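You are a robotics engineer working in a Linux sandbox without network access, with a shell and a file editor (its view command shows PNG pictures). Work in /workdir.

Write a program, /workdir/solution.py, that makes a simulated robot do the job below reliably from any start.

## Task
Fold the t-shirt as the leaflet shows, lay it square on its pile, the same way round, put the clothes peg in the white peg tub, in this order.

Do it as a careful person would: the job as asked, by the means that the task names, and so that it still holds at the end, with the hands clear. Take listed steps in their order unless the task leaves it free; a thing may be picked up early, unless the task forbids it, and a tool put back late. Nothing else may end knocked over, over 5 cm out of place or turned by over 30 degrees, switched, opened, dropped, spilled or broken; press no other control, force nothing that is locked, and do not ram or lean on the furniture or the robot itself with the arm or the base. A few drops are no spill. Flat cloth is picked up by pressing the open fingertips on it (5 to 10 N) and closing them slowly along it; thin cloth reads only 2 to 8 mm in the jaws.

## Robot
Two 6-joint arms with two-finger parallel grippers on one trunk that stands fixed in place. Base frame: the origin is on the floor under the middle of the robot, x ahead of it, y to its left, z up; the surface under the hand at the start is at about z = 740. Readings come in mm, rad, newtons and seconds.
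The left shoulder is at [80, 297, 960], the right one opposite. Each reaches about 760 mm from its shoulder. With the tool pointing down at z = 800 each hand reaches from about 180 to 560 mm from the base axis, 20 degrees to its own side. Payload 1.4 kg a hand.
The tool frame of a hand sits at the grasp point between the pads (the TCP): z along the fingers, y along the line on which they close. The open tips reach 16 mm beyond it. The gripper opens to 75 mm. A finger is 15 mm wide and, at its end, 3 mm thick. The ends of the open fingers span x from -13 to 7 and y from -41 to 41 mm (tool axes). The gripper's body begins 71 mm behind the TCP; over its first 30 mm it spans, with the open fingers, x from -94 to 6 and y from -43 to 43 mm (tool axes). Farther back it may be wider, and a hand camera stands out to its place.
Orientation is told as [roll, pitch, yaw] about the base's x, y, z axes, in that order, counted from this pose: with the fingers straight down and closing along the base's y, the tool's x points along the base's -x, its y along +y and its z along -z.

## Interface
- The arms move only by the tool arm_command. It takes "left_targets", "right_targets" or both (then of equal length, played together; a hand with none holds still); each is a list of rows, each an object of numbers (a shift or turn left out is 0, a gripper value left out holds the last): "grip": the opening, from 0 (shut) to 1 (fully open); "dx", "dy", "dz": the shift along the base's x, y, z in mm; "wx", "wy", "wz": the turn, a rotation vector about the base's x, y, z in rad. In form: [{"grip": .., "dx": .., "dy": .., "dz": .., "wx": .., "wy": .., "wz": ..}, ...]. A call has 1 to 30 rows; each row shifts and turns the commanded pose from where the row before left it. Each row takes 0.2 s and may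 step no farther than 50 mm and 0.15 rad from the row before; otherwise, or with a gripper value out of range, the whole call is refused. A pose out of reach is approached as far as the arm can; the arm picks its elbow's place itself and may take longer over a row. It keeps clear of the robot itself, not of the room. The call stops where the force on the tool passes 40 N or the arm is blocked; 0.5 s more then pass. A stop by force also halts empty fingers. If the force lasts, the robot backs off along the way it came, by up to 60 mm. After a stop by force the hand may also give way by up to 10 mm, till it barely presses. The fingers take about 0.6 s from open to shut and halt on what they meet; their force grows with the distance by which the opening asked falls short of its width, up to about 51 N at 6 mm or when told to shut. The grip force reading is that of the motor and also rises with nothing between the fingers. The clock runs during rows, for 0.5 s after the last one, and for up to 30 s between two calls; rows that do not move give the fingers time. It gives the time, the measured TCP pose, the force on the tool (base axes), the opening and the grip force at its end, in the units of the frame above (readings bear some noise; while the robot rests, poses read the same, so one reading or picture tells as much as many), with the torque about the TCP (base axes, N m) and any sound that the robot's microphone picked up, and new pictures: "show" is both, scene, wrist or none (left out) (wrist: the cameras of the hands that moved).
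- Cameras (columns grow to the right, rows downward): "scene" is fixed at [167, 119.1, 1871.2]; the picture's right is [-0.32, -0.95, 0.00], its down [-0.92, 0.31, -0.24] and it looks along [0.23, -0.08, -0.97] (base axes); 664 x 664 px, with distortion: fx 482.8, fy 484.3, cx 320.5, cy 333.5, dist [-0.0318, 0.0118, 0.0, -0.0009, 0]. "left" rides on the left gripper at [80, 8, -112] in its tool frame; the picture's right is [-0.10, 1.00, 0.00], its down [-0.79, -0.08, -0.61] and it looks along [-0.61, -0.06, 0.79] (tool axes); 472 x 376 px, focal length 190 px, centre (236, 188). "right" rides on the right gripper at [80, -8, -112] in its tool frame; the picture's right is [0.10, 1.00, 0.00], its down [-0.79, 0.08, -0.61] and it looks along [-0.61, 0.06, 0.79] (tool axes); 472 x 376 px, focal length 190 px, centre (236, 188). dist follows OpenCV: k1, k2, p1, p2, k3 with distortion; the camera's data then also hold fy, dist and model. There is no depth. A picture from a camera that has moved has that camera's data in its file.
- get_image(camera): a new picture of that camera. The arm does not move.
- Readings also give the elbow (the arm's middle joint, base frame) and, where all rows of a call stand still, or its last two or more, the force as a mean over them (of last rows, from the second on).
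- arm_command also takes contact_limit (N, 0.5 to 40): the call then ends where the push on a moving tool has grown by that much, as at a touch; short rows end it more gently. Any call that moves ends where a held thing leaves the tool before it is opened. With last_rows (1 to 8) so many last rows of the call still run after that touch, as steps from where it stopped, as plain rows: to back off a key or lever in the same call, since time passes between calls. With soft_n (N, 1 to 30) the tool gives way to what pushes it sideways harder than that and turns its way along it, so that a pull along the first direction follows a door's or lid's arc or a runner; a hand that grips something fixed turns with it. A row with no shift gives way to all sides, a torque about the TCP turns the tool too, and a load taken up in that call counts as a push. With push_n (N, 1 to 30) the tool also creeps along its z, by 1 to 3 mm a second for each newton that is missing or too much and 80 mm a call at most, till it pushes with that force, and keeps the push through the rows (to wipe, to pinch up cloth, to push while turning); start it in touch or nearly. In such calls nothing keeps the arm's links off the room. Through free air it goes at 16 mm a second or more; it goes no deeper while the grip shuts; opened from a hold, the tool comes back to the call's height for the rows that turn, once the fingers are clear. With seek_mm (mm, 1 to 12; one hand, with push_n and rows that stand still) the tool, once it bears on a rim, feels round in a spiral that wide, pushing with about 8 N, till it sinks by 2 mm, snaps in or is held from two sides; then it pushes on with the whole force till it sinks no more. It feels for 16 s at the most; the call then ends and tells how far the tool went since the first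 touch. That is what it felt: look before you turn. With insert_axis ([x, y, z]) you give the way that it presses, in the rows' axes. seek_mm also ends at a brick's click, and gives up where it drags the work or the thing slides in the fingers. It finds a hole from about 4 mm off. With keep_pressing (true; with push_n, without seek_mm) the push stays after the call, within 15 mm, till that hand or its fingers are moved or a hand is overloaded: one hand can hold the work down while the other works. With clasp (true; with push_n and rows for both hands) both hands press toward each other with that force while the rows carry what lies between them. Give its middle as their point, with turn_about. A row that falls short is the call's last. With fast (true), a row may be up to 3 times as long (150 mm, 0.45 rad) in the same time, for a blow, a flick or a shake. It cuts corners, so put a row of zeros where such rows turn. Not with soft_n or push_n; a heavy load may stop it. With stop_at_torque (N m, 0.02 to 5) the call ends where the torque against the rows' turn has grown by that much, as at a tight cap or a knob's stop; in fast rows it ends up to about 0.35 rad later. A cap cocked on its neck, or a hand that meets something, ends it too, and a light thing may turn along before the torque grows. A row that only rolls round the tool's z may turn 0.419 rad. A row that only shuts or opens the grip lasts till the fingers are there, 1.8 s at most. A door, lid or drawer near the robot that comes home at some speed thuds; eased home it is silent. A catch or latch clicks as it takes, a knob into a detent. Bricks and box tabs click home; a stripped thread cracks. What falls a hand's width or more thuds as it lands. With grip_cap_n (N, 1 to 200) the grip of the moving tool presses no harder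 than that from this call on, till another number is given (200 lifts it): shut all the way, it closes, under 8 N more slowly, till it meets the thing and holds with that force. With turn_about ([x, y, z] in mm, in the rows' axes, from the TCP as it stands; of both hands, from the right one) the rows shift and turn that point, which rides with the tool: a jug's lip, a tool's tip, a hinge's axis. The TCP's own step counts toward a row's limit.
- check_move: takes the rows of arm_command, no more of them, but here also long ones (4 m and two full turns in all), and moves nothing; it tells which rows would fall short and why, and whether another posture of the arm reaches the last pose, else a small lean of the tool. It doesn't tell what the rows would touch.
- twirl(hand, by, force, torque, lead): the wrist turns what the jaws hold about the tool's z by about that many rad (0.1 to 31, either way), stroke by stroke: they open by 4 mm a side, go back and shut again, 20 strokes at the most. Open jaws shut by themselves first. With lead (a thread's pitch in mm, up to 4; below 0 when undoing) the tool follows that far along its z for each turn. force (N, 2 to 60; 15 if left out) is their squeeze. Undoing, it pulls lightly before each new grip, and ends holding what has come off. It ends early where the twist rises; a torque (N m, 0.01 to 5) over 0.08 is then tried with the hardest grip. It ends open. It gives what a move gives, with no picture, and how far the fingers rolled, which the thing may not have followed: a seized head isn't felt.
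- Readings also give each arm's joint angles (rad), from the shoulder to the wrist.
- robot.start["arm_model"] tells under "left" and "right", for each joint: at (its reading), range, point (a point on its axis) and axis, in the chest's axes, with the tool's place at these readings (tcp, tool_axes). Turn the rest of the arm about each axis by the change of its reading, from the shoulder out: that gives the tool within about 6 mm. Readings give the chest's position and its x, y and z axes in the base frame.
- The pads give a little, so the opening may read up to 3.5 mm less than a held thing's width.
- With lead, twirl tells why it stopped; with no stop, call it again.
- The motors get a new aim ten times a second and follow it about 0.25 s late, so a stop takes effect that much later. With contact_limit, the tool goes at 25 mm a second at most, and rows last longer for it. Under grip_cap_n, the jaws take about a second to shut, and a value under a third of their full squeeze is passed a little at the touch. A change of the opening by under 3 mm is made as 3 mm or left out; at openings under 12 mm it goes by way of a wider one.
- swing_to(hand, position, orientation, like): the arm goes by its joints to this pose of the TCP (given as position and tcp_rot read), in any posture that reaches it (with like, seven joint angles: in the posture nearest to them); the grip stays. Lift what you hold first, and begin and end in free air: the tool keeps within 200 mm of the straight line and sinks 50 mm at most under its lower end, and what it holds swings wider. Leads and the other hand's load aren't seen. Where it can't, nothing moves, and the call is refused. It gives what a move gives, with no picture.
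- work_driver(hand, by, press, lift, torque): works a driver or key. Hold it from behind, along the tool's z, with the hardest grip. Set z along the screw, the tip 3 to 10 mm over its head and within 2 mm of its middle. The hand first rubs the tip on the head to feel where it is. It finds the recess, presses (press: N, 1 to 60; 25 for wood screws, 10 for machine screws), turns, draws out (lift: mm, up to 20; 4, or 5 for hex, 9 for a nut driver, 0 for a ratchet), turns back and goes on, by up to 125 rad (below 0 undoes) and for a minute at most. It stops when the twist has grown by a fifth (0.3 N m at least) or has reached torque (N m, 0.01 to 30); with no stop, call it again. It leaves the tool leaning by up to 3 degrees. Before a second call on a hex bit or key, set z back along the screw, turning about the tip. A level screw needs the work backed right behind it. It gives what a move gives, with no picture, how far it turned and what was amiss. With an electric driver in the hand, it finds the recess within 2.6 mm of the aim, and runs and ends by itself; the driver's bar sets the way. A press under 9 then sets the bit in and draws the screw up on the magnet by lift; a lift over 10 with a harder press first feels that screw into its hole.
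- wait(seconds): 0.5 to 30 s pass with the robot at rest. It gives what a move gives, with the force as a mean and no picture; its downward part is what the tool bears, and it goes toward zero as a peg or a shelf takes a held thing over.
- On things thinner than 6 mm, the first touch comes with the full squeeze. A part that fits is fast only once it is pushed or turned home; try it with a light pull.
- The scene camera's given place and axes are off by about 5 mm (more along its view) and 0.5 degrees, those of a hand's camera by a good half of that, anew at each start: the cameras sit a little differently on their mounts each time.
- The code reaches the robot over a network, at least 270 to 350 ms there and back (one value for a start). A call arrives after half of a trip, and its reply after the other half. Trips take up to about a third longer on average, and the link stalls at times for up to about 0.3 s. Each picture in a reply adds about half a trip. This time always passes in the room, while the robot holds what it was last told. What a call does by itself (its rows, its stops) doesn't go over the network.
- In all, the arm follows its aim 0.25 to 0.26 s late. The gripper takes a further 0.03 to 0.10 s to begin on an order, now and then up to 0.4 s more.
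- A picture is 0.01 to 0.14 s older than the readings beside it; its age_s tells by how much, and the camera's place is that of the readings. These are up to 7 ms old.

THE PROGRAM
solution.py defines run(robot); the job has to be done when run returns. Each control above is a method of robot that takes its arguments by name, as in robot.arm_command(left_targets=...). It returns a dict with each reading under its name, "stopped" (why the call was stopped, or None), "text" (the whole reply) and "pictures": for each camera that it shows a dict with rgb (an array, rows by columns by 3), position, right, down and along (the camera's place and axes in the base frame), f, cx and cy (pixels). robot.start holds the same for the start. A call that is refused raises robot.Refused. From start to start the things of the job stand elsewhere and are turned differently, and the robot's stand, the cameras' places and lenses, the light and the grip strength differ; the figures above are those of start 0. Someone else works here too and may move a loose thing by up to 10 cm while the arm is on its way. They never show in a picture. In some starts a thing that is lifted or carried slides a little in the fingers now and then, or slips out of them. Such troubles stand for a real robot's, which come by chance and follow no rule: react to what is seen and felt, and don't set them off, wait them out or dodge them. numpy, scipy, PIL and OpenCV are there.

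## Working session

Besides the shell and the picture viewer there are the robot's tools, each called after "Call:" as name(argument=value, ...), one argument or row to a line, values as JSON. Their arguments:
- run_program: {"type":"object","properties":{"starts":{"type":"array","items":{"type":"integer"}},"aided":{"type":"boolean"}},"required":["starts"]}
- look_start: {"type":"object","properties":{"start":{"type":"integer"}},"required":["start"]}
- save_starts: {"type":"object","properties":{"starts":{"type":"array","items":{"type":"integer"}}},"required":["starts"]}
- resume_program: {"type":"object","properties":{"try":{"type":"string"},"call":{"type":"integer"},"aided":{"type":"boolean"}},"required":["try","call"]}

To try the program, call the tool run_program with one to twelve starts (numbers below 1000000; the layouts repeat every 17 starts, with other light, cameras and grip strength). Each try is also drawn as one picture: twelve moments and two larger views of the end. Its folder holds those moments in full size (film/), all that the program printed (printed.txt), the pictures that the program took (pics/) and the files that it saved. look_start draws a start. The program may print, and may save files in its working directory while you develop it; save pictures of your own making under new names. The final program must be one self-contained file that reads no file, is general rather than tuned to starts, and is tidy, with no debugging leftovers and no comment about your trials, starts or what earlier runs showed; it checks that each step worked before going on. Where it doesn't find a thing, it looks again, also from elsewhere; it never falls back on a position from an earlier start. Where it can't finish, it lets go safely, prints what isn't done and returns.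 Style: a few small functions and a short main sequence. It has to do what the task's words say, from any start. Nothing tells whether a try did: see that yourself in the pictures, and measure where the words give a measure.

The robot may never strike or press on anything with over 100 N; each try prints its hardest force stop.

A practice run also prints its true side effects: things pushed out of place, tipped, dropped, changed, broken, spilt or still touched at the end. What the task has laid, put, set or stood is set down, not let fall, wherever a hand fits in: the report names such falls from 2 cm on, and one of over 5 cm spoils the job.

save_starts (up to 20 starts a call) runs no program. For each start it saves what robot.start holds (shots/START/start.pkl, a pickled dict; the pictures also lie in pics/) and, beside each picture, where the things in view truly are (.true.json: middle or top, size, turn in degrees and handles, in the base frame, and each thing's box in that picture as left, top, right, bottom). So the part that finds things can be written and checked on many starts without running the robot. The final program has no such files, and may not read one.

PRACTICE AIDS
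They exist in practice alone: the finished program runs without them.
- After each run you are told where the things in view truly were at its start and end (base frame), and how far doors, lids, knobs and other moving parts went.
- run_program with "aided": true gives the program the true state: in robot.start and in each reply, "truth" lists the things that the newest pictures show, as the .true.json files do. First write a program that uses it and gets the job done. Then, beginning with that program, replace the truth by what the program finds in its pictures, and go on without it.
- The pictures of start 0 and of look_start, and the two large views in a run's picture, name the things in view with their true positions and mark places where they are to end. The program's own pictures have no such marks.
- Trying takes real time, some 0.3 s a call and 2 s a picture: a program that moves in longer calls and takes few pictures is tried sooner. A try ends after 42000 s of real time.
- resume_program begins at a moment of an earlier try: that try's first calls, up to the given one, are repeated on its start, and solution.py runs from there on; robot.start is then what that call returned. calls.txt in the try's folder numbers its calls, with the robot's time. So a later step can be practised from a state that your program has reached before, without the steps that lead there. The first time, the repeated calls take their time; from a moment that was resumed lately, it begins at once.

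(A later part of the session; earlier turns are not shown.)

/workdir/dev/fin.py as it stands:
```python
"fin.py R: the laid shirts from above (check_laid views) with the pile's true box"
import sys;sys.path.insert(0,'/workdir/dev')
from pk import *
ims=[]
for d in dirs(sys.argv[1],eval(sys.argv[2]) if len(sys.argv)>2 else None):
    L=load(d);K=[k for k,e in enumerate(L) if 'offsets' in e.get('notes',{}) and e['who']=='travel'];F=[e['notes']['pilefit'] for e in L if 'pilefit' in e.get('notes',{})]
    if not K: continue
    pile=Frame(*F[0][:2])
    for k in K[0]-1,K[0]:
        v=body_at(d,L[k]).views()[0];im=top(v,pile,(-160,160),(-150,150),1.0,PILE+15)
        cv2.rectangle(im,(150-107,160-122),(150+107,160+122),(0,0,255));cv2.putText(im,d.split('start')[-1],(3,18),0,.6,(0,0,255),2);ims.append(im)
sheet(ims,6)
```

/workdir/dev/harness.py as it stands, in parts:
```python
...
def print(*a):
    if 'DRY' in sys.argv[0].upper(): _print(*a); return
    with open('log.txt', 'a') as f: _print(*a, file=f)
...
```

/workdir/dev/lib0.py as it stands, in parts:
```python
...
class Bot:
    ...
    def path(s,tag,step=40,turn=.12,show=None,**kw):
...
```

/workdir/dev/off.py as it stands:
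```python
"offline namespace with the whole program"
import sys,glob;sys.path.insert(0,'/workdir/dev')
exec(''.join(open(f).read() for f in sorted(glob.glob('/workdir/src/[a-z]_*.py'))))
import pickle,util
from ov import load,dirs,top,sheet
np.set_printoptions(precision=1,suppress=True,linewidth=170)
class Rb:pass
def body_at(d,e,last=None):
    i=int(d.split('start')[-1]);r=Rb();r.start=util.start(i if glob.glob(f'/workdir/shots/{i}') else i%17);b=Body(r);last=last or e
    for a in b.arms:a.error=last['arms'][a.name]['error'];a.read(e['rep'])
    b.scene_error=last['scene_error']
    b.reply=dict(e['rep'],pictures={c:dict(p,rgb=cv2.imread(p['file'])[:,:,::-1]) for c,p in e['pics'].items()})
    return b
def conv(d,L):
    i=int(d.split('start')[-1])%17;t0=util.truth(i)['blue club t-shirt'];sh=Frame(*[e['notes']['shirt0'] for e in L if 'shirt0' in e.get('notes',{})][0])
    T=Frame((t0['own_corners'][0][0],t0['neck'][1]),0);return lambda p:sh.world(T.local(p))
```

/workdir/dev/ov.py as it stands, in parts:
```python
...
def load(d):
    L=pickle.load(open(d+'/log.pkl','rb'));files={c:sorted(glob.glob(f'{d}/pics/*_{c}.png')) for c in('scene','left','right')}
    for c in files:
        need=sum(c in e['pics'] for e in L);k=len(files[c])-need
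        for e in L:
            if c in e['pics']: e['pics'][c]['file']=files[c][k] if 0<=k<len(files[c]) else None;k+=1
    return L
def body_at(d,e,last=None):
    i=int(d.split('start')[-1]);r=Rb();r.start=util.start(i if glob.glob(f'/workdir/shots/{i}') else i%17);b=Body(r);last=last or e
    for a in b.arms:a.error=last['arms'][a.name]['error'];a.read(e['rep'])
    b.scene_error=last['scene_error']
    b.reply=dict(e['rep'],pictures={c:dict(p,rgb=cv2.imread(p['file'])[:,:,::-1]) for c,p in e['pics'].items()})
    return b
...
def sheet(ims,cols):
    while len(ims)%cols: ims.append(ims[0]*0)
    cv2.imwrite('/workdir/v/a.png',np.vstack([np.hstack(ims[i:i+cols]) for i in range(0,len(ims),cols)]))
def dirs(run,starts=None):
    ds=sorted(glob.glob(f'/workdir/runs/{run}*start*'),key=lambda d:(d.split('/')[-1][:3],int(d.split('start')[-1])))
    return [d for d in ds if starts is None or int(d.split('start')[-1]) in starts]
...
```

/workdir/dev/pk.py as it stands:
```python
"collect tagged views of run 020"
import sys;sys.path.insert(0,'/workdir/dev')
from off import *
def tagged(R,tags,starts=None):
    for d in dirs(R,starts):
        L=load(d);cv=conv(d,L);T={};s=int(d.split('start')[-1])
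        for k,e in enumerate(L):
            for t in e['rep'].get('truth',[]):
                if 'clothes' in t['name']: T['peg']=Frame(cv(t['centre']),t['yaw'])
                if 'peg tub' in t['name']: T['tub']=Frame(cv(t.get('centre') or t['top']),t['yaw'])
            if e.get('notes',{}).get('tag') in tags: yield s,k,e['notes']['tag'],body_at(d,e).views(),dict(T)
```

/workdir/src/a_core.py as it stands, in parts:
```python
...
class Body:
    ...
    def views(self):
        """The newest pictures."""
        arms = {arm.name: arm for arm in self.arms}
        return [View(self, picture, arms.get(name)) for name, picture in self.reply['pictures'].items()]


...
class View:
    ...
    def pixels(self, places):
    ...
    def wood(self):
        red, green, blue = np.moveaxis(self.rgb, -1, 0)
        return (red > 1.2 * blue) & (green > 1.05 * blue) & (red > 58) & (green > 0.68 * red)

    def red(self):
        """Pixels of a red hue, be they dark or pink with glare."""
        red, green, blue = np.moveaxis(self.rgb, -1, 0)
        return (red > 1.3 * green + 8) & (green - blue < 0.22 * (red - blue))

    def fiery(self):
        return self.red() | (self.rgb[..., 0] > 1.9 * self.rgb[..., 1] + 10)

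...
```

Call:
run_program(
  starts=[107,117,104,108,119,123,128,130,135,120,133,127],
  aided=true,
)

```text
start 107: the program ran to its end; ended at 357 s after 126 calls; force stops 0; side effects: none; picture: runs/022_start107/film.png
truly, at the start (base frame, mm): blue club t-shirt middle [434.0, 30.0, 742.0], its own corners (two of the hem, then the upper outer ends) [[174.0, -152.0, 742.0], [174.0, 212.0, 743.0], [561.0, 305.0, 743.0], [561.0, -245.0, 743.0]], the middle of its top edge [658.0, 30.0, 742.0], 100% lying open; clothes peg middle [405.0, -200.0, 748.0], turned -17.0 degrees; white peg tub top [559.0, 431.0, 744.0], turned -118.0 degrees; folded blue t-shirt middle [316.0, 416.0, 771.0], turned -93.0 degrees; folded blue t-shirt middle [325.0, 405.0, 750.0], turned -95.0 degrees; peg tub middle [559.0, 431.0, 756.0], turned -118.0 degrees; field tray middle [315.0, -397.0, 755.0], turned -90.0 degrees
truly, at the end (base frame, mm): blue club t-shirt middle [313.0, 415.0, 794.0], its own corners (two of the hem, then the upper outer ends) [[403.0, 477.0, 788.0], [397.0, 346.0, 786.0], [390.0, 445.0, 794.0], [361.0, 372.0, 793.0]], the middle of its top edge [439.0, 417.0, 780.0], 29% lying open; clothes peg middle [561.0, 431.0, 752.0], turned 63.0 degrees; white peg tub top [557.0, 433.0, 744.0], turned -118.0 degrees; folded blue t-shirt middle [325.0, 405.0, 750.0], turned -95.0 degrees; field tray middle [315.0, -397.0, 755.0], turned -90.0 degrees; peg tub middle [557.0, 433.0, 756.0], turned -118.0 degrees; landing cloth middle [547.0, -381.0, 769.0], its own corners [[525.0, -363.0, 767.0], [570.0, -483.0, 745.0], [479.0, -280.0, 766.0], [564.0, -322.0, 740.0]], 16% lying open

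start 117: the program ran to its end; ended at 353 s after 123 calls; force stops 0; side effects: none; picture: runs/022_start117/film.png
truly, at the start (base frame, mm): blue club t-shirt middle [434.0, 30.0, 742.0], its own corners (two of the hem, then the upper outer ends) [[174.0, -152.0, 742.0], [174.0, 212.0, 743.0], [561.0, 305.0, 743.0], [561.0, -245.0, 743.0]], the middle of its top edge [658.0, 30.0, 742.0], 100% lying open; clothes peg middle [316.0, -231.0, 748.0], turned -27.0 degrees; white peg tub top [544.0, 477.0, 744.0], turned -80.0 degrees; folded blue t-shirt middle [316.0, 404.0, 771.0], turned -97.0 degrees; folded blue t-shirt middle [325.0, 390.0, 750.0], turned -99.0 degrees; peg tub middle [544.0, 477.0, 756.0], turned -80.0 degrees; field tray middle [315.0, -397.0, 755.0], turned -90.0 degrees
truly, at the end (base frame, mm): blue club t-shirt middle [312.0, 400.0, 796.0], its own corners (two of the hem, then the upper outer ends) [[395.0, 491.0, 794.0], [390.0, 343.0, 783.0], [379.0, 425.0, 805.0], [338.0, 340.0, 801.0]], the middle of its top edge [437.0, 389.0, 779.0], 29% lying open; clothes peg middle [545.0, 479.0, 752.0], turned 97.0 degrees; white peg tub top [543.0, 477.0, 744.0], turned -80.0 degrees; folded blue t-shirt middle [316.0, 404.0, 771.0], turned -96.0 degrees; folded blue t-shirt middle [325.0, 390.0, 750.0], turned -99.0 degrees; field tray middle [315.0, -397.0, 755.0], turned -90.0 degrees; peg tub middle [543.0, 477.0, 756.0], turned -80.0 degrees; landing cloth middle [547.0, -381.0, 769.0], its own corners [[525.0, -363.0, 767.0], [570.0, -483.0, 745.0], [479.0, -280.0, 766.0], [564.0, -322.0, 740.0]], 16% lying open

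start 104: the program ran to its end; ended at 358 s after 123 calls; force stops 0; side effects: none; picture: runs/022_start104/film.png
truly, at the start (base frame, mm): blue club t-shirt middle [434.0, -20.0, 742.0], its own corners (two of the hem, then the upper outer ends) [[174.0, -202.0, 742.0], [174.0, 162.0, 743.0], [561.0, 255.0, 743.0], [561.0, -295.0, 743.0]], the middle of its top edge [658.0, -20.0, 742.0], 100% lying open; clothes peg middle [386.0, -232.0, 748.0], turned 17.0 degrees; white peg tub top [566.0, 408.0, 744.0], turned -66.0 degrees; field tray middle [315.0, -447.0, 755.0], turned -90.0 degrees; folded blue t-shirt middle [323.0, 381.0, 771.0], turned -100.0 degrees; folded blue t-shirt middle [331.0, 365.0, 750.0], turned -102.0 degrees; landing cloth middle [547.0, -431.0, 769.0], its own corners [[525.0, -413.0, 767.0], [570.0, -533.0, 745.0], [479.0, -330.0, 766.0], [564.0, -372.0, 740.0]], 16% lying open; peg tub middle [566.0, 408.0, 756.0], turned -66.0 degrees
truly, at the end (base frame, mm): blue club t-shirt middle [317.0, 377.0, 796.0], its own corners (two of the hem, then the upper outer ends) [[397.0, 393.0, 792.0], [385.0, 315.0, 790.0], [391.0, 415.0, 808.0], [355.0, 314.0, 795.0]], the middle of its top edge [444.0, 357.0, 776.0], 27% lying open; clothes peg middle [561.0, 403.0, 752.0], turned -69.0 degrees; white peg tub top [566.0, 408.0, 744.0], turned -66.0 degrees; folded blue t-shirt middle [323.0, 381.0, 771.0], turned -100.0 degrees; field tray middle [315.0, -447.0, 755.0], turned -90.0 degrees; folded blue t-shirt middle [331.0, 365.0, 750.0], turned -102.0 degrees; landing cloth middle [547.0, -431.0, 769.0], its own corners [[525.0, -413.0, 767.0], [570.0, -533.0, 745.0], [479.0, -330.0, 766.0], [564.0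, -372.0, 740.0]], 16% lying open; peg tub middle [566.0, 408.0, 756.0], turned -66.0 degrees

start 108: the program ran to its end; ended at 377 s after 126 calls; force stops 0; side effects: none; picture: runs/022_start108/film.png
truly, at the start (base frame, mm): blue club t-shirt middle [434.0, 80.0, 742.0], its own corners (two of the hem, then the upper outer ends) [[174.0, -102.0, 742.0], [174.0, 262.0, 743.0], [561.0, 355.0, 743.0], [561.0, -195.0, 743.0]], the middle of its top edge [658.0, 80.0, 742.0], 100% lying open; clothes peg middle [346.0, -184.0, 748.0], turned 1.0 degrees; white peg tub top [533.0, 503.0, 744.0], turned -107.0 degrees; folded blue t-shirt middle [309.0, 500.0, 771.0], turned -88.0 degrees; folded blue t-shirt middle [319.0, 494.0, 750.0], turned -90.0 degrees; field tray middle [315.0, -347.0, 755.0], turned -90.0 degrees; peg tub middle [533.0, 503.0, 756.0], turned -107.0 degrees; landing cloth middle [547.0, -331.0, 769.0], its own corners [[525.0, -313.0, 767.0], [570.0, -433.0, 745.0], [479.0, -230.0, 766.0], [564.0, -272.0, 740.0]], 16% lying open
truly, at the end (base frame, mm): blue club t-shirt middle [307.0, 490.0, 794.0], its own corners (two of the hem, then the upper outer ends) [[378.0, 573.0, 797.0], [413.0, 391.0, 770.0], [387.0, 516.0, 787.0], [349.0, 447.0, 788.0]], the middle of its top edge [431.0, 494.0, 781.0], 28% lying open; clothes peg middle [539.0, 503.0, 752.0], turned 73.0 degrees; white peg tub top [533.0, 503.0, 744.0], turned -107.0 degrees; folded blue t-shirt middle [309.0, 500.0, 771.0], turned -88.0 degrees; field tray middle [315.0, -347.0, 755.0], turned -90.0 degrees; peg tub middle [533.0, 503.0, 756.0], turned -107.0 degrees; landing cloth middle [547.0, -331.0, 769.0], its own corners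 [[525.0, -313.0, 767.0], [570.0, -433.0, 745.0], [479.0, -230.0, 766.0], [564.0, -272.0, 740.0]], 16% lying open

start 119: the program ran to its end; ended at 386 s after 137 calls; force stops 0; side effects: none; picture: runs/022_start119/film.png
truly, at the start (base frame, mm): blue club t-shirt middle [434.0, 30.0, 742.0], its own corners (two of the hem, then the upper outer ends) [[174.0, -152.0, 742.0], [174.0, 212.0, 743.0], [561.0, 305.0, 743.0], [561.0, -245.0, 743.0]], the middle of its top edge [658.0, 30.0, 742.0], 100% lying open; clothes peg middle [428.0, -221.0, 748.0], turned 5.0 degrees; white peg tub top [584.0, 408.0, 744.0], turned -105.0 degrees; field tray middle [315.0, -397.0, 755.0], turned -90.0 degrees; folded blue t-shirt middle [339.0, 411.0, 771.0], turned -88.0 degrees; folded blue t-shirt middle [350.0, 405.0, 750.0], turned -90.0 degrees; landing cloth middle [547.0, -381.0, 769.0], its own corners [[525.0, -363.0, 767.0], [570.0, -483.0, 745.0], [479.0, -280.0, 766.0], [564.0, -322.0, 740.0]], 16% lying open; peg tub middle [584.0, 408.0, 756.0], turned -105.0 degrees; leaflet middle [758.0, 354.0, 873.0], turned -90.0 degrees
truly, at the end (base frame, mm): blue club t-shirt middle [335.0, 414.0, 794.0], its own corners (two of the hem, then the upper outer ends) [[402.0, 469.0, 796.0], [426.0, 347.0, 788.0], [406.0, 462.0, 812.0], [384.0, 373.0, 787.0]], the middle of its top edge [460.0, 422.0, 780.0], 30% lying open; clothes peg middle [591.0, 409.0, 752.0], turned 82.0 degrees; white peg tub top [584.0, 408.0, 744.0], turned -105.0 degrees; folded blue t-shirt middle [349.0, 405.0, 750.0], turned -90.0 degrees; field tray middle [315.0, -397.0, 755.0], turned -90.0 degrees; landing cloth middle [547.0, -381.0, 769.0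], its own corners [[525.0, -363.0, 767.0], [570.0, -483.0, 745.0], [479.0, -280.0, 766.0], [564.0, -322.0, 740.0]], 16% lying open; peg tub middle [584.0, 408.0, 756.0], turned -105.0 degrees

start 123: the program ran to its end; ended at 356 s after 126 calls; force stops 1, the hardest at 40 N; side effects: none; picture: runs/022_start123/film.png
truly, at the start (base frame, mm): blue club t-shirt middle [434.0, -20.0, 742.0], its own corners (two of the hem, then the upper outer ends) [[174.0, -202.0, 742.0], [174.0, 162.0, 743.0], [561.0, 255.0, 743.0], [561.0, -295.0, 743.0]], the middle of its top edge [658.0, -20.0, 742.0], 100% lying open; clothes peg middle [379.0, -260.0, 748.0], turned 11.0 degrees; white peg tub top [591.0, 393.0, 744.0], turned -83.0 degrees; folded blue t-shirt middle [363.0, 389.0, 771.0], turned -83.0 degrees; folded blue t-shirt middle [377.0, 387.0, 750.0], turned -86.0 degrees; field tray middle [315.0, -447.0, 755.0], turned -90.0 degrees; landing cloth middle [547.0, -431.0, 769.0], its own corners [[525.0, -413.0, 767.0], [570.0, -533.0, 745.0], [479.0, -330.0, 766.0], [564.0, -372.0, 740.0]], 16% lying open; peg tub middle [591.0, 393.0, 756.0], turned -83.0 degrees
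truly, at the end (base frame, mm): blue club t-shirt middle [356.0, 384.0, 794.0], its own corners (two of the hem, then the upper outer ends) [[434.0, 454.0, 785.0], [453.0, 320.0, 792.0], [429.0, 421.0, 801.0], [407.0, 350.0, 796.0]], the middle of its top edge [486.0, 398.0, 780.0], 30% lying open; clothes peg middle [592.0, 389.0, 752.0], turned 99.0 degrees; white peg tub top [591.0, 393.0, 744.0], turned -83.0 degrees; field tray middle [315.0, -447.0, 755.0], turned -90.0 degrees; folded blue t-shirt middle [377.0, 387.0, 750.0], turned -86.0 degrees; landing cloth middle [547.0, -431.0, 769.0], its own corners [[525.0, -413.0, 767.0], [570.0, -533.0, 745.0], [479.0, -330.0, 766.0], [564.0, -372.0, 740.0]], 16% lying open

start 128: the program ran to its end; ended at 395 s after 140 calls; force stops 0; side effects: none; picture: runs/022_start128/film.png
truly, at the start (base frame, mm): blue club t-shirt middle [434.0, -70.0, 742.0], its own corners (two of the hem, then the upper outer ends) [[174.0, -252.0, 742.0], [174.0, 112.0, 743.0], [561.0, 205.0, 743.0], [561.0, -345.0, 743.0]], the middle of its top edge [658.0, -70.0, 742.0], 100% lying open; clothes peg middle [323.0, -333.0, 748.0], turned -2.0 degrees; white peg tub top [588.0, 283.0, 744.0], turned -96.0 degrees; folded blue t-shirt middle [369.0, 339.0, 771.0], turned -84.0 degrees; folded blue t-shirt middle [383.0, 336.0, 750.0], turned -87.0 degrees; peg tub middle [588.0, 283.0, 756.0], turned -96.0 degrees; field tray middle [315.0, -497.0, 755.0], turned -90.0 degrees; landing cloth middle [547.0, -481.0, 769.0], its own corners [[525.0, -463.0, 767.0], [570.0, -583.0, 745.0], [479.0, -380.0, 766.0], [564.0, -422.0, 740.0]], 16% lying open
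truly, at the end (base frame, mm): blue club t-shirt middle [354.0, 337.0, 794.0], its own corners (two of the hem, then the upper outer ends) [[441.0, 403.0, 787.0], [436.0, 312.0, 802.0], [414.0, 385.0, 800.0], [403.0, 280.0, 797.0]], the middle of its top edge [482.0, 342.0, 783.0], 28% lying open; clothes peg middle [584.0, 292.0, 752.0], turned 87.0 degrees; white peg tub top [587.0, 283.0, 744.0], turned -96.0 degrees; field tray middle [315.0, -497.0, 755.0], turned -90.0 degrees; folded blue t-shirt middle [369.0, 339.0, 771.0], turned -84.0 degrees; folded blue t-shirt middle [383.0, 336.0, 750.0], turned -87.0 degrees; landing cloth middle [548.0, -481.0, 769.0], its own corners [[525.0, -463.0, 767.0], [570.0, -583.0, 745.0], [481.0, -378.0, 766.0], [564.0, -422.0, 740.0]], 15% lying open

start 130: the program ran to its end; ended at 363 s after 128 calls; force stops 0; side effects: none; picture: runs/022_start130/film.png
truly, at the start (base frame, mm): blue club t-shirt middle [434.0, -20.0, 742.0], its own corners (two of the hem, then the upper outer ends) [[174.0, -202.0, 742.0], [174.0, 162.0, 743.0], [561.0, 255.0, 743.0], [561.0, -295.0, 743.0]], the middle of its top edge [658.0, -20.0, 742.0], 100% lying open; clothes peg middle [399.0, -231.0, 748.0], turned -13.0 degrees; white peg tub top [587.0, 365.0, 744.0], turned -90.0 degrees; folded blue t-shirt middle [378.0, 400.0, 771.0], turned -88.0 degrees; field tray middle [315.0, -447.0, 755.0], turned -90.0 degrees; folded blue t-shirt middle [388.0, 393.0, 750.0], turned -91.0 degrees; landing cloth middle [547.0, -431.0, 769.0], its own corners [[525.0, -413.0, 767.0], [570.0, -533.0, 745.0], [479.0, -330.0, 766.0], [564.0, -372.0, 740.0]], 16% lying open
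truly, at the end (base frame, mm): blue club t-shirt middle [374.0, 401.0, 796.0], its own corners (two of the hem, then the upper outer ends) [[453.0, 448.0, 788.0], [478.0, 347.0, 786.0], [442.0, 453.0, 813.0], [430.0, 354.0, 803.0]], the middle of its top edge [496.0, 404.0, 783.0], 27% lying open; clothes peg middle [581.0, 371.0, 752.0], turned 92.0 degrees; white peg tub top [587.0, 365.0, 744.0], turned -90.0 degrees; field tray middle [315.0, -447.0, 755.0], turned -90.0 degrees; folded blue t-shirt middle [378.0, 400.0, 771.0], turned -88.0 degrees; folded blue t-shirt middle [388.0, 393.0, 750.0], turned -91.0 degrees; landing cloth middle [547.0, -431.0, 769.0], its own corners [[525.0, -413.0, 767.0], [570.0, -533.0, 745.0], [479.0, -330.0, 766.0], [564.0, -372.0, 740.0]], 16% lying open; peg tub middle [587.0, 365.0, 756.0], turned -90.0 degrees

start 135: the program ran to its end; ended at 375 s after 129 calls; force stops 0; side effects: none; picture: runs/022_start135/film.png
truly, at the start (base frame, mm): blue club t-shirt middle [434.0, -70.0, 742.0], its own corners (two of the hem, then the upper outer ends) [[174.0, -252.0, 742.0], [174.0, 112.0, 743.0], [561.0, 205.0, 743.0], [561.0, -345.0, 743.0]], the middle of its top edge [658.0, -70.0, 742.0], 100% lying open; clothes peg middle [341.0, -282.0, 748.0], turned 16.0 degrees; white peg tub top [587.0, 331.0, 744.0], turned -78.0 degrees; folded blue t-shirt middle [359.0, 338.0, 771.0], turned -83.0 degrees; folded blue t-shirt middle [373.0, 336.0, 750.0], turned -85.0 degrees; field tray middle [315.0, -497.0, 755.0], turned -90.0 degrees; landing cloth middle [547.0, -481.0, 769.0], its own corners [[525.0, -463.0, 767.0], [570.0, -583.0, 745.0], [479.0, -380.0, 766.0], [564.0,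 -422.0, 740.0]], 16% lying open; peg tub middle [587.0, 331.0, 756.0], turned -78.0 degrees
truly, at the end (base frame, mm): blue club t-shirt middle [332.0, 332.0, 795.0], its own corners (two of the hem, then the upper outer ends) [[425.0, 415.0, 786.0], [422.0, 293.0, 786.0], [400.0, 365.0, 809.0], [397.0, 284.0, 803.0]], the middle of its top edge [458.0, 345.0, 783.0], 28% lying open; clothes peg middle [578.0, 337.0, 752.0], turned -79.0 degrees; white peg tub top [585.0, 331.0, 744.0], turned -78.0 degrees; field tray middle [315.0, -497.0, 755.0], turned -90.0 degrees; folded blue t-shirt middle [359.0, 338.0, 771.0], turned -83.0 degrees; folded blue t-shirt middle [373.0, 336.0, 750.0], turned -85.0 degrees; landing cloth middle [547.0, -481.0, 769.0], its own corners [[525.0, -463.0, 767.0], [570.0, -583.0, 745.0], [479.0, -380.0, 766.0], [564.0, -422.0, 740.0]], 16% lying open; peg tub middle [585.0, 331.0, 756.0], turned -78.0 degrees

start 120: the program ran to its end; ended at 529 s after 186 calls; force stops 0; side effects: none; picture: runs/022_start120/film.png
truly, at the start (base frame, mm): blue club t-shirt middle [434.0, -70.0, 742.0], its own corners (two of the hem, then the upper outer ends) [[174.0, -252.0, 742.0], [174.0, 112.0, 743.0], [561.0, 205.0, 743.0], [561.0, -345.0, 743.0]], the middle of its top edge [658.0, -70.0, 742.0], 100% lying open; clothes peg middle [291.0, -291.0, 748.0], turned 9.0 degrees; white peg tub top [597.0, 289.0, 744.0], turned -90.0 degrees; folded blue t-shirt middle [363.0, 326.0, 771.0], turned -76.0 degrees; folded blue t-shirt middle [377.0, 328.0, 750.0], turned -79.0 degrees; field tray middle [315.0, -497.0, 755.0], turned -90.0 degrees; landing cloth middle [547.0, -481.0, 769.0], its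 own corners [[525.0, -463.0, 767.0], [570.0, -583.0, 745.0], [479.0, -380.0, 766.0], [564.0, -422.0, 740.0]], 16% lying open
truly, at the end (base frame, mm): blue club t-shirt middle [353.0, 326.0, 795.0], its own corners (two of the hem, then the upper outer ends) [[408.0, 434.0, 789.0], [454.0, 277.0, 785.0], [438.0, 352.0, 792.0], [410.0, 314.0, 792.0]], the middle of its top edge [475.0, 365.0, 783.0], 31% lying open; clothes peg middle [291.0, -291.0, 748.0], turned 9.0 degrees; white peg tub top [597.0, 289.0, 744.0], turned -90.0 degrees; field tray middle [315.0, -497.0, 755.0], turned -90.0 degrees; folded blue t-shirt middle [377.0, 328.0, 750.0], turned -79.0 degrees; landing cloth middle [547.0, -481.0, 769.0], its own corners [[525.0, -463.0, 767.0], [570.0, -583.0, 745.0], [479.0, -380.0, 766.0], [564.0, -422.0, 740.0]], 16% lying open

start 133: the program ran to its end; ended at 378 s after 125 calls; force stops 0; side effects: none; picture: runs/022_start133/film.png
truly, at the start (base frame, mm): blue club t-shirt middle [434.0, 80.0, 742.0], its own corners (two of the hem, then the upper outer ends) [[174.0, -102.0, 742.0], [174.0, 262.0, 743.0], [561.0, 355.0, 743.0], [561.0, -195.0, 743.0]], the middle of its top edge [658.0, 80.0, 742.0], 100% lying open; clothes peg middle [327.0, -169.0, 748.0], turned 9.0 degrees; white peg tub top [560.0, 517.0, 744.0], turned -87.0 degrees; folded blue t-shirt middle [333.0, 454.0, 771.0], turned -81.0 degrees; folded blue t-shirt middle [347.0, 455.0, 750.0], turned -84.0 degrees; field tray middle [315.0, -347.0, 755.0], turned -90.0 degrees; peg tub middle [560.0, 517.0, 756.0], turned -87.0 degrees; landing cloth middle [547.0, -331.0, 769.0], its own corners [[525.0, -313.0, 767.0], [570.0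, -433.0, 745.0], [479.0, -230.0, 766.0], [564.0, -272.0, 740.0]], 16% lying open
truly, at the end (base frame, mm): blue club t-shirt middle [334.0, 459.0, 793.0], its own corners (two of the hem, then the upper outer ends) [[416.0, 531.0, 784.0], [446.0, 385.0, 786.0], [418.0, 492.0, 789.0], [383.0, 422.0, 789.0]], the middle of its top edge [458.0, 470.0, 772.0], 29% lying open; clothes peg middle [571.0, 515.0, 752.0], turned 90.0 degrees; white peg tub top [560.0, 518.0, 744.0], turned -87.0 degrees; folded blue t-shirt middle [332.0, 454.0, 771.0], turned -81.0 degrees; folded blue t-shirt middle [347.0, 454.0, 750.0], turned -84.0 degrees; field tray middle [315.0, -347.0, 755.0], turned -90.0 degrees; landing cloth middle [547.0, -331.0, 769.0], its own corners [[525.0, -313.0, 767.0], [570.0, -433.0, 745.0], [479.0, -230.0, 766.0], [564.0, -272.0, 740.0]], 16% lying open; peg tub middle [560.0, 518.0, 756.0], turned -87.0 degrees

start 127: the program ran to its end; ended at 367 s after 127 calls; force stops 0; side effects: none; picture: runs/022_start127/film.png
truly, at the start (base frame, mm): blue club t-shirt middle [434.0, -70.0, 742.0], its own corners (two of the hem, then the upper outer ends) [[174.0, -252.0, 742.0], [174.0, 112.0, 743.0], [561.0, 205.0, 743.0], [561.0, -345.0, 743.0]], the middle of its top edge [658.0, -70.0, 742.0], 100% lying open; clothes peg middle [333.0, -308.0, 748.0], turned 8.0 degrees; white peg tub top [597.0, 306.0, 744.0], turned -83.0 degrees; folded blue t-shirt middle [383.0, 349.0, 771.0], turned -88.0 degrees; folded blue t-shirt middle [392.0, 342.0, 750.0], turned -91.0 degrees; peg tub middle [597.0, 306.0, 756.0], turned -83.0 degrees; field tray middle [315.0, -497.0, 755.0], turned -90.0 degrees
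truly, at the end (base frame, mm): blue club t-shirt middle [372.0, 345.0, 793.0], its own corners (two of the hem, then the upper outer ends) [[458.0, 410.0, 789.0], [463.0, 289.0, 786.0], [442.0, 398.0, 800.0], [431.0, 283.0, 792.0]], the middle of its top edge [506.0, 344.0, 780.0], 29% lying open; clothes peg middle [588.0, 314.0, 752.0], turned -88.0 degrees; white peg tub top [597.0, 306.0, 744.0], turned -83.0 degrees; field tray middle [315.0, -497.0, 755.0], turned -90.0 degrees; folded blue t-shirt middle [383.0, 349.0, 771.0], turned -88.0 degrees; folded blue t-shirt middle [392.0, 342.0, 750.0], turned -91.0 degrees; landing cloth middle [547.0, -481.0, 769.0], its own corners [[525.0, -463.0, 767.0], [570.0, -583.0, 745.0], [479.0, -380.0, 766.0], [564.0, -422.0, 740.0]], 16% lying open
```

```bash
cd /workdir; for d in runs/022*; do echo "== $d $(cat $d/printed.txt | head -3)"; grep -h "offsets\|height" $d/log.txt | tr -d '\n' | tr -s ' '; echo; grep -h "on pile\|Not done\|!!" $d/log.txt | cut -c1-200; done; python dev/fin.py 022; python dev/wd.py 022
```

```text
== runs/022_start104 
 height [np.float64(0.8), 0.0] height [np.float64(0.4), 0.0] height [np.float64(0.4), np.float64(-3.7)] height [np.float64(0.4), np.float64(-2.6)] offsets [54.7 -3.2 -2. ] offsets [11.8 -1.7 -2. ]
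   on pile laid middle [ 0.2 -5.5] corners [-118.   89. -115.  -94.  116. -107.  118.   91.] top 818.0 neck [123.3  -2.6] fit [ 0.7 -0.6]
== runs/022_start107 
 height [np.float64(-7.3), 0.0] height [np.float64(-3.2), 0.0] height [np.float64(-3.2), np.float64(9.5)] height [np.float64(-3.2), np.float64(7.0)] offsets [22.4 -3.9 0. ] offsets [7.2 2.9 2. ]
   on pile laid middle [-3.1 -3.2] corners [-118.   94. -111.  -93.  106. -116.  111.  102.] top 815.0 neck [122.8   7.4] fit [-0.9 -1.1]
== runs/022_start108 
 height [np.float64(-3.4), 0.0] height [np.float64(-2.3), 0.0] height [np.float64(-2.3), np.float64(3.4)] height [np.float64(-2.3), np.float64(5.1)] offsets [ 23.1 -21.8 -6. ] offsets [ 26.1 -14.1 -2. ] offsets [ 2.2 -10.4 -2. ]
   on pile laid middle [ -1.4 -11.5] corners [ 104.   92. -112.   92. -101.  -98.  103. -133.] top 820.0 neck [121.7 -10.3] fit [ 0.7 -4.3]
== runs/022_start117 
 height [np.float64(-2.9), 0.0] height [np.float64(-0.7), 0.0] height [np.float64(-0.7), np.float64(12.9)] height [np.float64(-0.7), np.float64(13.0)] offsets [25.9 -5.9 -2. ] offsets [ 9.1 -1.9 0. ]
   on pile laid middle [ 1.1 -8.2] corners [-112.   95. -106. -104.  105. -116.  117.   92.] top 820.0 neck [121.9  -2.3] fit [ 1.  -1.9]
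== runs/022_start119 
 height [np.float64(1.8), 0.0] height [np.float64(4.6), 0.0] height [np.float64(5.2), 0.0] height [np.float64(5.2), np.float64(-1.2)] height [np.float64(5.2), np.float64(1.9)] offsets [28. -3.8 -4. ] offsets [5.5 1.7 0. ]
   on pile laid middle [-3.9  3.6] corners [ 110.  108. -117.   99. -121.  -88.  112. -105.] top 818.0 neck [121.3   6.8] fit [0.7 1.9]
== runs/022_start120 
 height [np.float64(-0.1), 0.0] height [np.float64(-0.4), 0.0] height [np.float64(-0.4), np.float64(-4.3)] height [np.float64(-0.4), np.float64(0.9)] offsets [33.4 4. 4. ] offsets [-0.1 9.1 2. ]
   on pile laid middle [-11.5   1.3] corners [ 104.  114. -126.   90. -129.  -87.  105. -112.] top 815.0 neck [118.1  10.7] fit [-2.6  1.9]
Not done: put the peg in the tub (the clothes peg could not be put in the tub).
== runs/022_start123 
 height [np.float64(4.6), 0.0] height [np.float64(3.8), 0.0] height [np.float64(3.8), np.float64(2.0)] height [np.float64(3.8), np.float64(1.7)] offsets [30.7 -3.7 -2. ] offsets [ 5.1 -3.9 -2. ]
    !! stopped in row 4 (left hand): the force on the tool passed its limit at 40 N (the readings are from after the stop); the commanded pose is now the measured one
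   on pile laid middle [-5.9 -5.1] corners [ 112.   95. -122.  100. -125.  -96.  110. -119.] top 815.0 neck [123.2  -6.1] fit [-0.7 -0.2]
== runs/022_start127 
 height [np.float64(0.2), 0.0] height [np.float64(-0.2), 0.0] height [np.float64(-0.2), np.float64(-2.3)] height [np.float64(-0.2), np.float64(0.3)] offsets [32.5 2.6 0. ] offsets [-0.6 -6. -4. ]
   on pile laid middle [-8.6 -2.7] corners [ 113.   94. -121.   92. -135.  -84.  108. -113.] top 819.0 neck [122.8  -9.3] fit [-0.4  2.5]
== runs/022_start128 
 height [np.float64(5.9), 0.0] height [np.float64(6.6), 0.0] height [np.float64(6.6), np.float64(3.9)] height [np.float64(6.6), np.float64(1.2)] offsets [ 35. -10. -4.] offsets [-2.2 -5. -4. ]
   on pile laid middle [-7.7 -6.7] corners [ 120.   76. -124.   95. -127.  -88.  100. -110.] top 817.0 neck [112.7  -8.8] fit [-2.1  2.8]
== runs/022_start130 
 height [np.float64(2.1), 0.0] height [np.float64(3.4), 0.0] height [np.float64(3.4), np.float64(0.2)] height [np.float64(3.4), np.float64(1.3)] offsets [31. -5.2 -6. ] offsets [ 5.5 3. -2. ]
   on pile laid middle [-1.9 -3.2] corners [-116.   95. -114.  -87.  106. -114.  116.   93.] top 823.0 neck [118.1  -0.1] fit [ 2.2 -0.3]
== runs/022_start133 
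 height [np.float64(-1.2), 0.0] height [np.float64(0.4), 0.0] height [np.float64(0.4), np.float64(1.8)] height [np.float64(0.4), np.float64(4.4)] offsets [ 23.8 -12.6 -4. ] offsets [24.7 -6.6 -4. ] offsets [11.9 -3.4 -6. ]
   on pile laid middle [3.8 5. ] corners [ 116.  108.  -98.  112. -112.  -74.  109. -126.] top 817.0 neck [127.   -3.9] fit [ 2. -0.]
== runs/022_start135 
 height [np.float64(-5.2), 0.0] height [np.float64(-0.1), 0.0] height [np.float64(-0.1), np.float64(-4.1)] height [np.float64(-0.1), np.float64(-3.0)] offsets [46.7 -5.8 0. ] offsets [-13.6 -7.6 -2. ]
   on pile laid middle [-20.4  -5.8] corners [  99.   87. -135.   88. -139.  -90.   94. -108.] top 820.0 neck [99.1 -5.1] fit [-4.   1.8]
104 strip 173 178 180 179 172 174 174 173 | pack 180 182 183 179 176 | turned 184 186 185 181 173 | laid 176 187 195 201 197
107 strip 187 197 195 184 170 186 178 nan | pack 197 203 200 196 192 | turned 196 202 198 193 188 | laid 197 206 213 220 225
108 strip 183 189 190 185 171 184 183 177 | pack 190 199 199 195 190 | turned 191 195 196 193 185 | laid 192 196 210 228 227
117 strip 183 189 188 188 183 187 186 182 | pack 196 195 194 194 190 | turned 191 192 193 193 191 | laid 204 205 211 227 213
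119 strip 182 193 188 176 170 185 183 176 | pack 201 205 201 200 193 | turned 198 205 200 197 190 | laid 202 204 210 220 217
120 strip 196 200 200 189 179 185 nan nan | pack 195 200 202 201 196 | turned 190 204 206 202 192 | laid 199 207 216 230 227
123 strip 177 186 192 187 181 182 177 169 | pack 193 190 188 184 177 | turned 196 191 190 185 179 | laid 201 206 218 223 216
127 strip 181 182 177 171 164 179 182 184 | pack 182 183 184 183 186 | turned 186 187 187 184 185 | laid 183 193 198 208 204
128 strip 182 187 189 182 176 185 180 175 | pack 194 190 191 187 184 | turned 196 194 193 188 184 | laid 185 196 208 217 194
130 strip 171 178 180 175 169 174 173 172 | pack 190 189 189 189 186 | turned 193 192 192 191 187 | laid 186 198 196 208 209
133 strip 183 186 187 187 176 177 177 179 | pack 188 193 190 185 180 | turned 189 192 190 185 181 | laid 199 204 211 225 235
135 strip 174 178 179 176 171 179 178 179 | pack 184 187 187 185 184 | turned 187 190 188 186 186 | laid 188 200 209 214 193
 [92. 94. 92. 86. 83. 95. 96. 95.] [89. 93. 95. 95. 90. 86. 84. 80.]
 [95. 97. 97. 95. 92.] [96. 96. 96. 95. 94.]
 [95. 97. 96. 96. 94.] [96. 98. 97. 94. 91.]
 [ 95.  97. 100. 104.  97.] [ 98. 103. 108. 114. 116.]
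```

View /workdir/v/a.png

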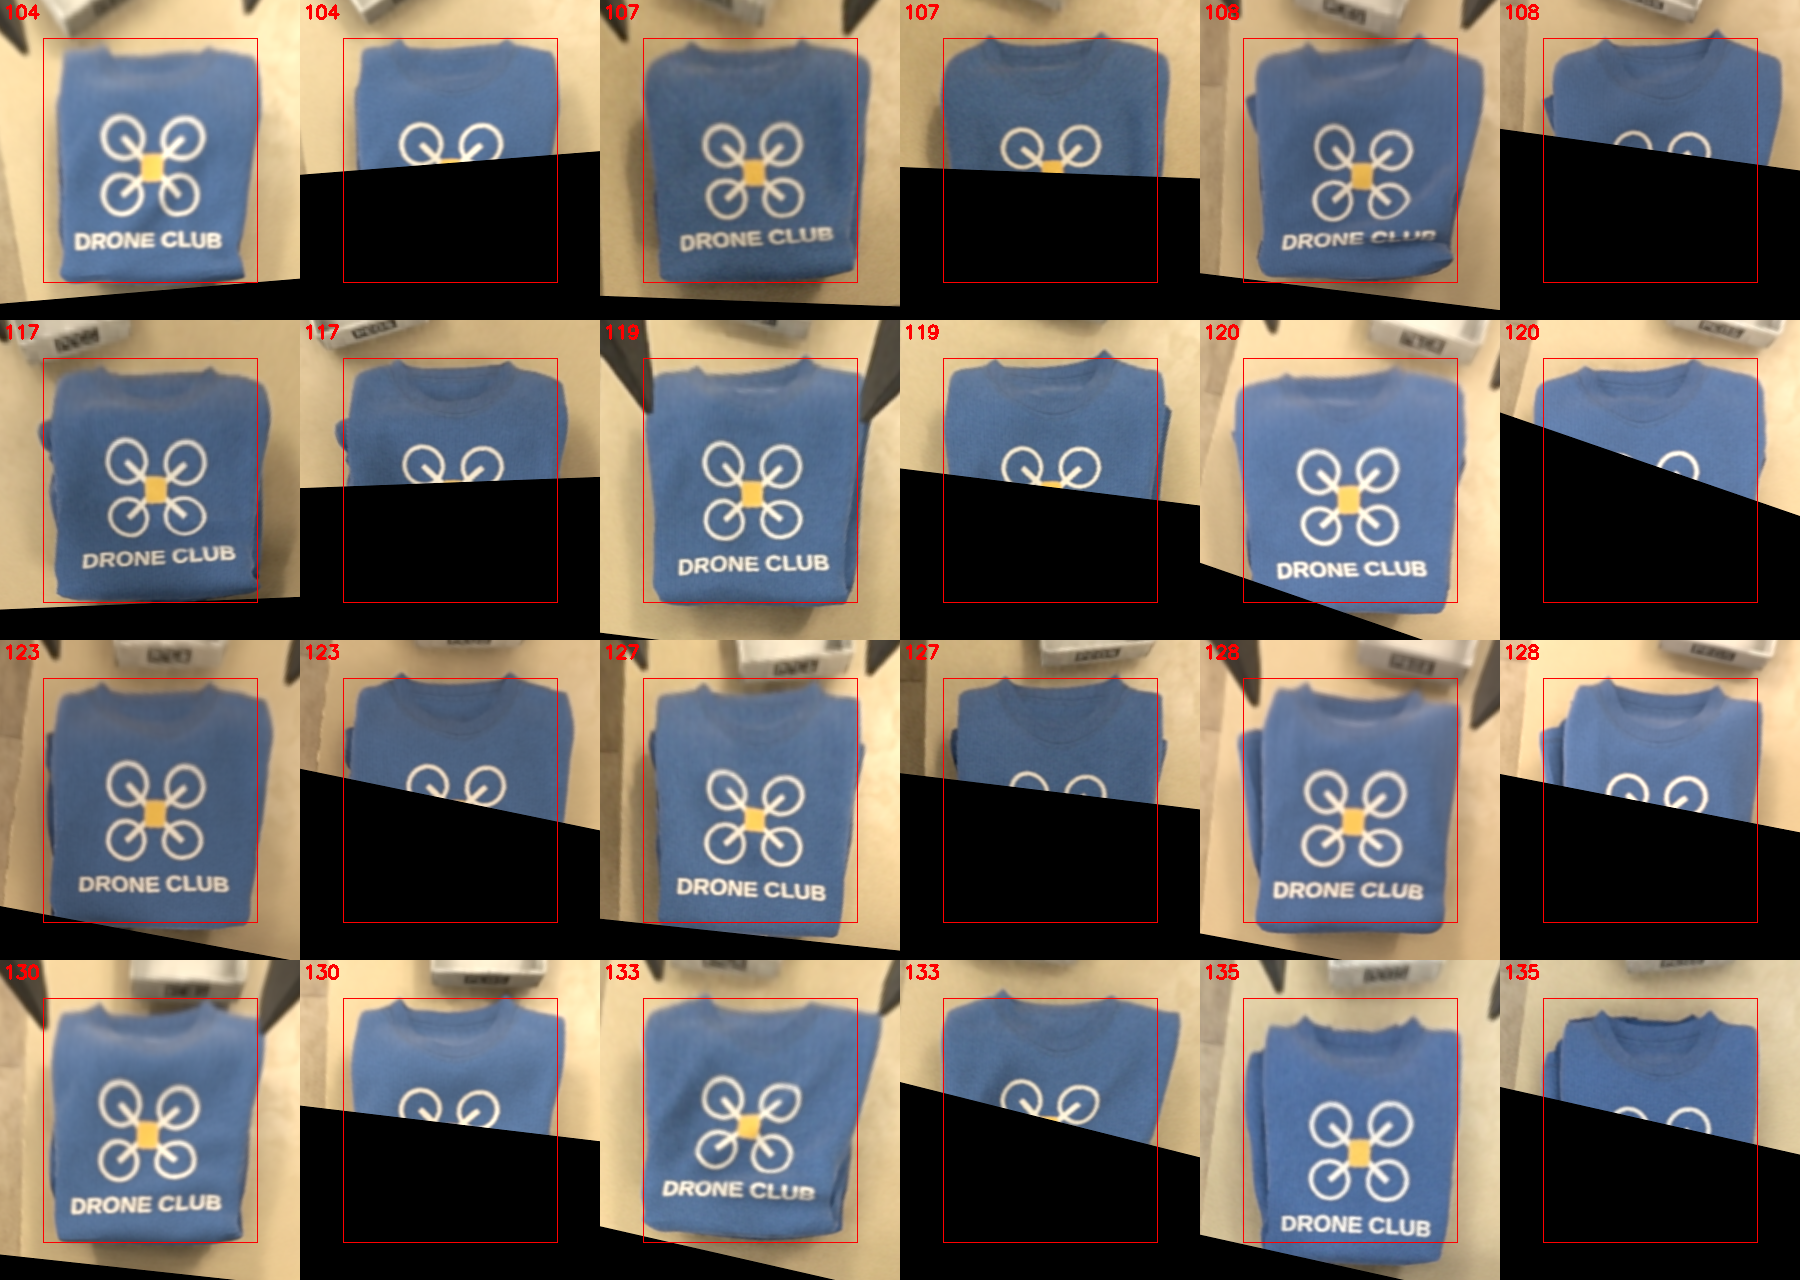

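```bash
cd /workdir; sed -n '/on pile laid/,$p' runs/022_start120/log.txt | grep -v spot | head -48 | cut -c1-170; for s in 119 128; do echo; sed -n '/on pile laid/,$p' runs/022_start$s/log.txt | grep -v "spot\|travel" | cut -c1-150 | head -0; done; grep -c pick_peg runs/022*/log.txt
```

```text
   on pile laid middle [-11.5   1.3] corners [ 104.  114. -126.   90. -129.  -87.  105. -112.] top 815.0 neck [118.1  10.7] fit [-2.6  1.9]
 99 travel    t=291.6 T=46395 l tip [416.7 391.6 991.3] miss [-3.3  1.6  1.3] F [-8.2, -1.7, -4.7] w 75.0 0.0 
   see peg tub (array([583., 283.]), np.int64(90)) true (array([588.3, 285.8]), -90.0)
100 travel    t=294.1 T=46406 l tip [462.4 285.1 964.6] miss [ 4.3 -2.  -0.4] F [-10.1, 0.5, -4.9] w 75.0 0.1 
   see peg tub (array([585., 285.]), np.int64(90)) true (array([588.3, 285.8]), -90.0)
101 travel    t=297.3 T=46419 l tip [ 248.6  470.5 1000.8] miss [-1.4  0.5  0.8] F [4.9, 2.5, 2.6] w 75.0 0.1 
102 travel    t=300.0 T=46428 r tip [ 330.1 -252.8  982.9] miss [-9.9  7.2 -7.1] F [-8.0, -1.8, -4.2] w 75.0 0.1 
   see clothes None true (array([ 280.9, -293.4]), 9.0)
103 travel    t=303.0 T=46436 r tip [321.3 -57.3 991.5] miss [1.3 2.7 1.5] F [-7.9, -6.6, -5.6] w 75.0 0.1 
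   see clothes None true (array([ 280.9, -293.4]), 9.0)
104 travel    t=306.8 T=46445 r tip [ 294.8 -403.5  991.6] miss [-5.2 -3.5  1.6] F [7.0, -1.8, 3.0] w 75.0 0.1 
   see clothes None true (array([ 280.9, -293.4]), 9.0)
105 travel    t=308.7 T=46450 r tip [ 248.  -465.2 1002.7] miss [-2.   4.8  2.7] F [4.6, -4.0, 4.1] w 75.0 0.1 
106 travel    t=312.2 T=46459 l tip [318.7 122.1 991.3] miss [-1.3  2.1  1.3] F [-6.2, 4.4, -5.1] w 75.0 0.1 
   see clothes (array([ 279.9, -291.4]), np.float64(-168.9)) true (array([ 280.9, -293.4]), 9.0)
   white_around False
107 travel    t=315.6 T=46467 l tip [ 249.4  469.8 1000.4] miss [-0.6 -0.2  0.4] F [3.6, 3.2, 3.4] w 75.0 0.1 
108 travel    t=318.3 T=46474 r tip [ 274.2 -289.6  854.7] miss [-5.7  1.9  0.7] F [0.8, -1.0, 1.7] w 48.5 0.1 
   see clothes None true (array([ 280.9, -293.4]), 9.0)
109 travel    t=320.9 T=46481 r tip [ 211.1 -288.1  993.3] miss [1.4 4.6 3.3] F [-2.0, 1.5, -3.1] w 75.0 0.0 
   see clothes None true (array([ 280.9, -293.4]), 9.0)
110 travel    t=323.5 T=46487 r tip [ 344.9 -260.4  985.6] miss [ 4.9 -0.4 -4.4] F [-7.0, -2.5, -4.7] w 75.0 0.0 
   see clothes None true (array([ 280.9, -293.4]), 9.0)
111 travel    t=326.5 T=46497 r tip [317.8 -60.8 991.3] miss [-2.2 -0.8  1.3] F [-6.4, -7.6, -4.7] w 75.0 0.1 
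   see clothes None true (array([ 280.9, -293.4]), 9.0)
112 travel    t=330.4 T=46507 r tip [ 300.4 -403.5  987.1] miss [ 0.4 -3.5 -2.9] F [7.0, -2.4, 3.1] w 75.0 0.1 
   see clothes None true (array([ 280.9, -293.4]), 9.0)
113 travel    t=332.3 T=46514 r tip [ 247.4 -468.3 1000.1] miss [-2.6  1.7  0.1] F [5.1, -3.6, 3.7] w 75.0 0.1 
114 travel    t=335.9 T=46525 l tip [319.8 119.6 988.4] miss [-0.2 -0.4 -1.6] F [-6.3, 3.8, -4.1] w 75.0 0.1 
   see clothes (array([ 280. , -291.6]), np.float64(-169.1)) true (array([ 280.9, -293.4]), 9.0)
   white_around False
115 travel    t=339.3 T=46532 l tip [ 249.2  470.9 1001.5] miss [-0.8  0.9  1.5] F [4.1, 4.0, 2.6] w 75.0 0.1 
116 travel    t=342.0 T=46539 r tip [ 273.5 -289.1  851.4] miss [-6.5  2.5 -2.6] F [1.0, -0.7, 2.8] w 48.6 0.0 
   see clothes None true (array([ 280.9, -293.4]), 9.0)
117 travel    t=344.6 T=46545 r tip [ 210.3 -292.2  993.1] miss [0.5 0.2 3.1] F [-1.5, 1.0, -3.7] w 74.6 0.1 
   see clothes None true (array([ 280.9, -293.4]), 9.0)
118 travel    t=346.6 T=46551 r tip [ 210.7 -292.6  987. ] miss [ 1.   0.1 -3. ] F [-0.5, 1.4, -0.9] w 74.6 0.0 
   see clothes None true (array([ 280.9, -293.4]), 9.0)
119 travel    t=349.2 T=46558 r tip [ 344.  -260.3  984.6] miss [ 4.  -0.3 -5.4] F [-6.4, -1.8, -3.5] w 74.6 0.0 
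   see clothes None true (array([ 280.9, -293.4]), 9.0)
120 travel    t=352.2 T=46569 r tip [319.4 -58.3 994.8] miss [-0.6  1.7  4.8] F [-7.5, -7.6, -5.6] w 74.6 0.0 
   see clothes None true (array([ 280.9, -293.4]), 9.0)
121 travel    t=356.0 T=46579 r tip [ 302.  -399.6  986.3] miss [ 2.   0.4 -3.7] F [7.0, -2.5, 3.2] w 74.6 0.1 
   see clothes None true (array([ 280.9, -293.4]), 9.0)
122 travel    t=358.0 T=46584 r tip [ 246.7 -470.1 1003. ] miss [-3.3 -0.1  3. ] F [5.2, -4.5, 4.2] w 74.6 0.0 
123 travel    t=361.5 T=46592 l tip [319.8 119.9 989.8] miss [-0.2 -0.1 -0.2] F [-5.3, 3.9, -3.6] w 75.0 0.2 
   see clothes (array([ 280.3, -291.2]), np.float64(-168.9)) true (array([ 280.9, -293.4]), 9.0)
   white_around False


runs/022_start104/log.txt:10
runs/022_start107/log.txt:10
runs/022_start108/log.txt:10
runs/022_start117/log.txt:10
runs/022_start119/log.txt:10
runs/022_start120/log.txt:0
runs/022_start123/log.txt:10
runs/022_start127/log.txt:10
runs/022_start128/log.txt:16
runs/022_start130/log.txt:10
runs/022_start133/log.txt:10
runs/022_start135/log.txt:10
```

```bash
cd /workdir; python - <<'E'
import sys;sys.path.insert(0,'/workdir/dev')
from pk import *
d=dirs('022',[120])[0];L=load(d);ims=[]
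for k in 101,105,107,108:
    v=body_at(d,L[k]).views()[0];im=np.clip(v.rgb,0,255).astype(np.uint8)
    m=im.copy();m[v.fiery()]=(255,255,0);m[v.red()]=(0,255,0)
    ims+=[im[...,::-1].copy(),m[...,::-1].copy()]
    p=v.pixels(np.array([[281,-293,749.]]))[0].round().astype(int);print(k,p,v.rgb[p[1]-3:p[1]+4,p[0]-3:p[0]+4].reshape(-1,3).mean(0),np.median(v.rgb[v.wood()],0))
sheet(ims,4)
E
```

```text
101 [214  84] [213.  120.3  79.3] [187.5 152.9  82. ]
105 [ 52 151] [161.1  65.6  54.8] [193.5 163.2 117.7]
107 [231 144] [200.8 111.8  74.4] [159.4 130.2  74.9]
108 [227 139] [210.8 120.5  77.6] [156.  139.2  76.9]
```

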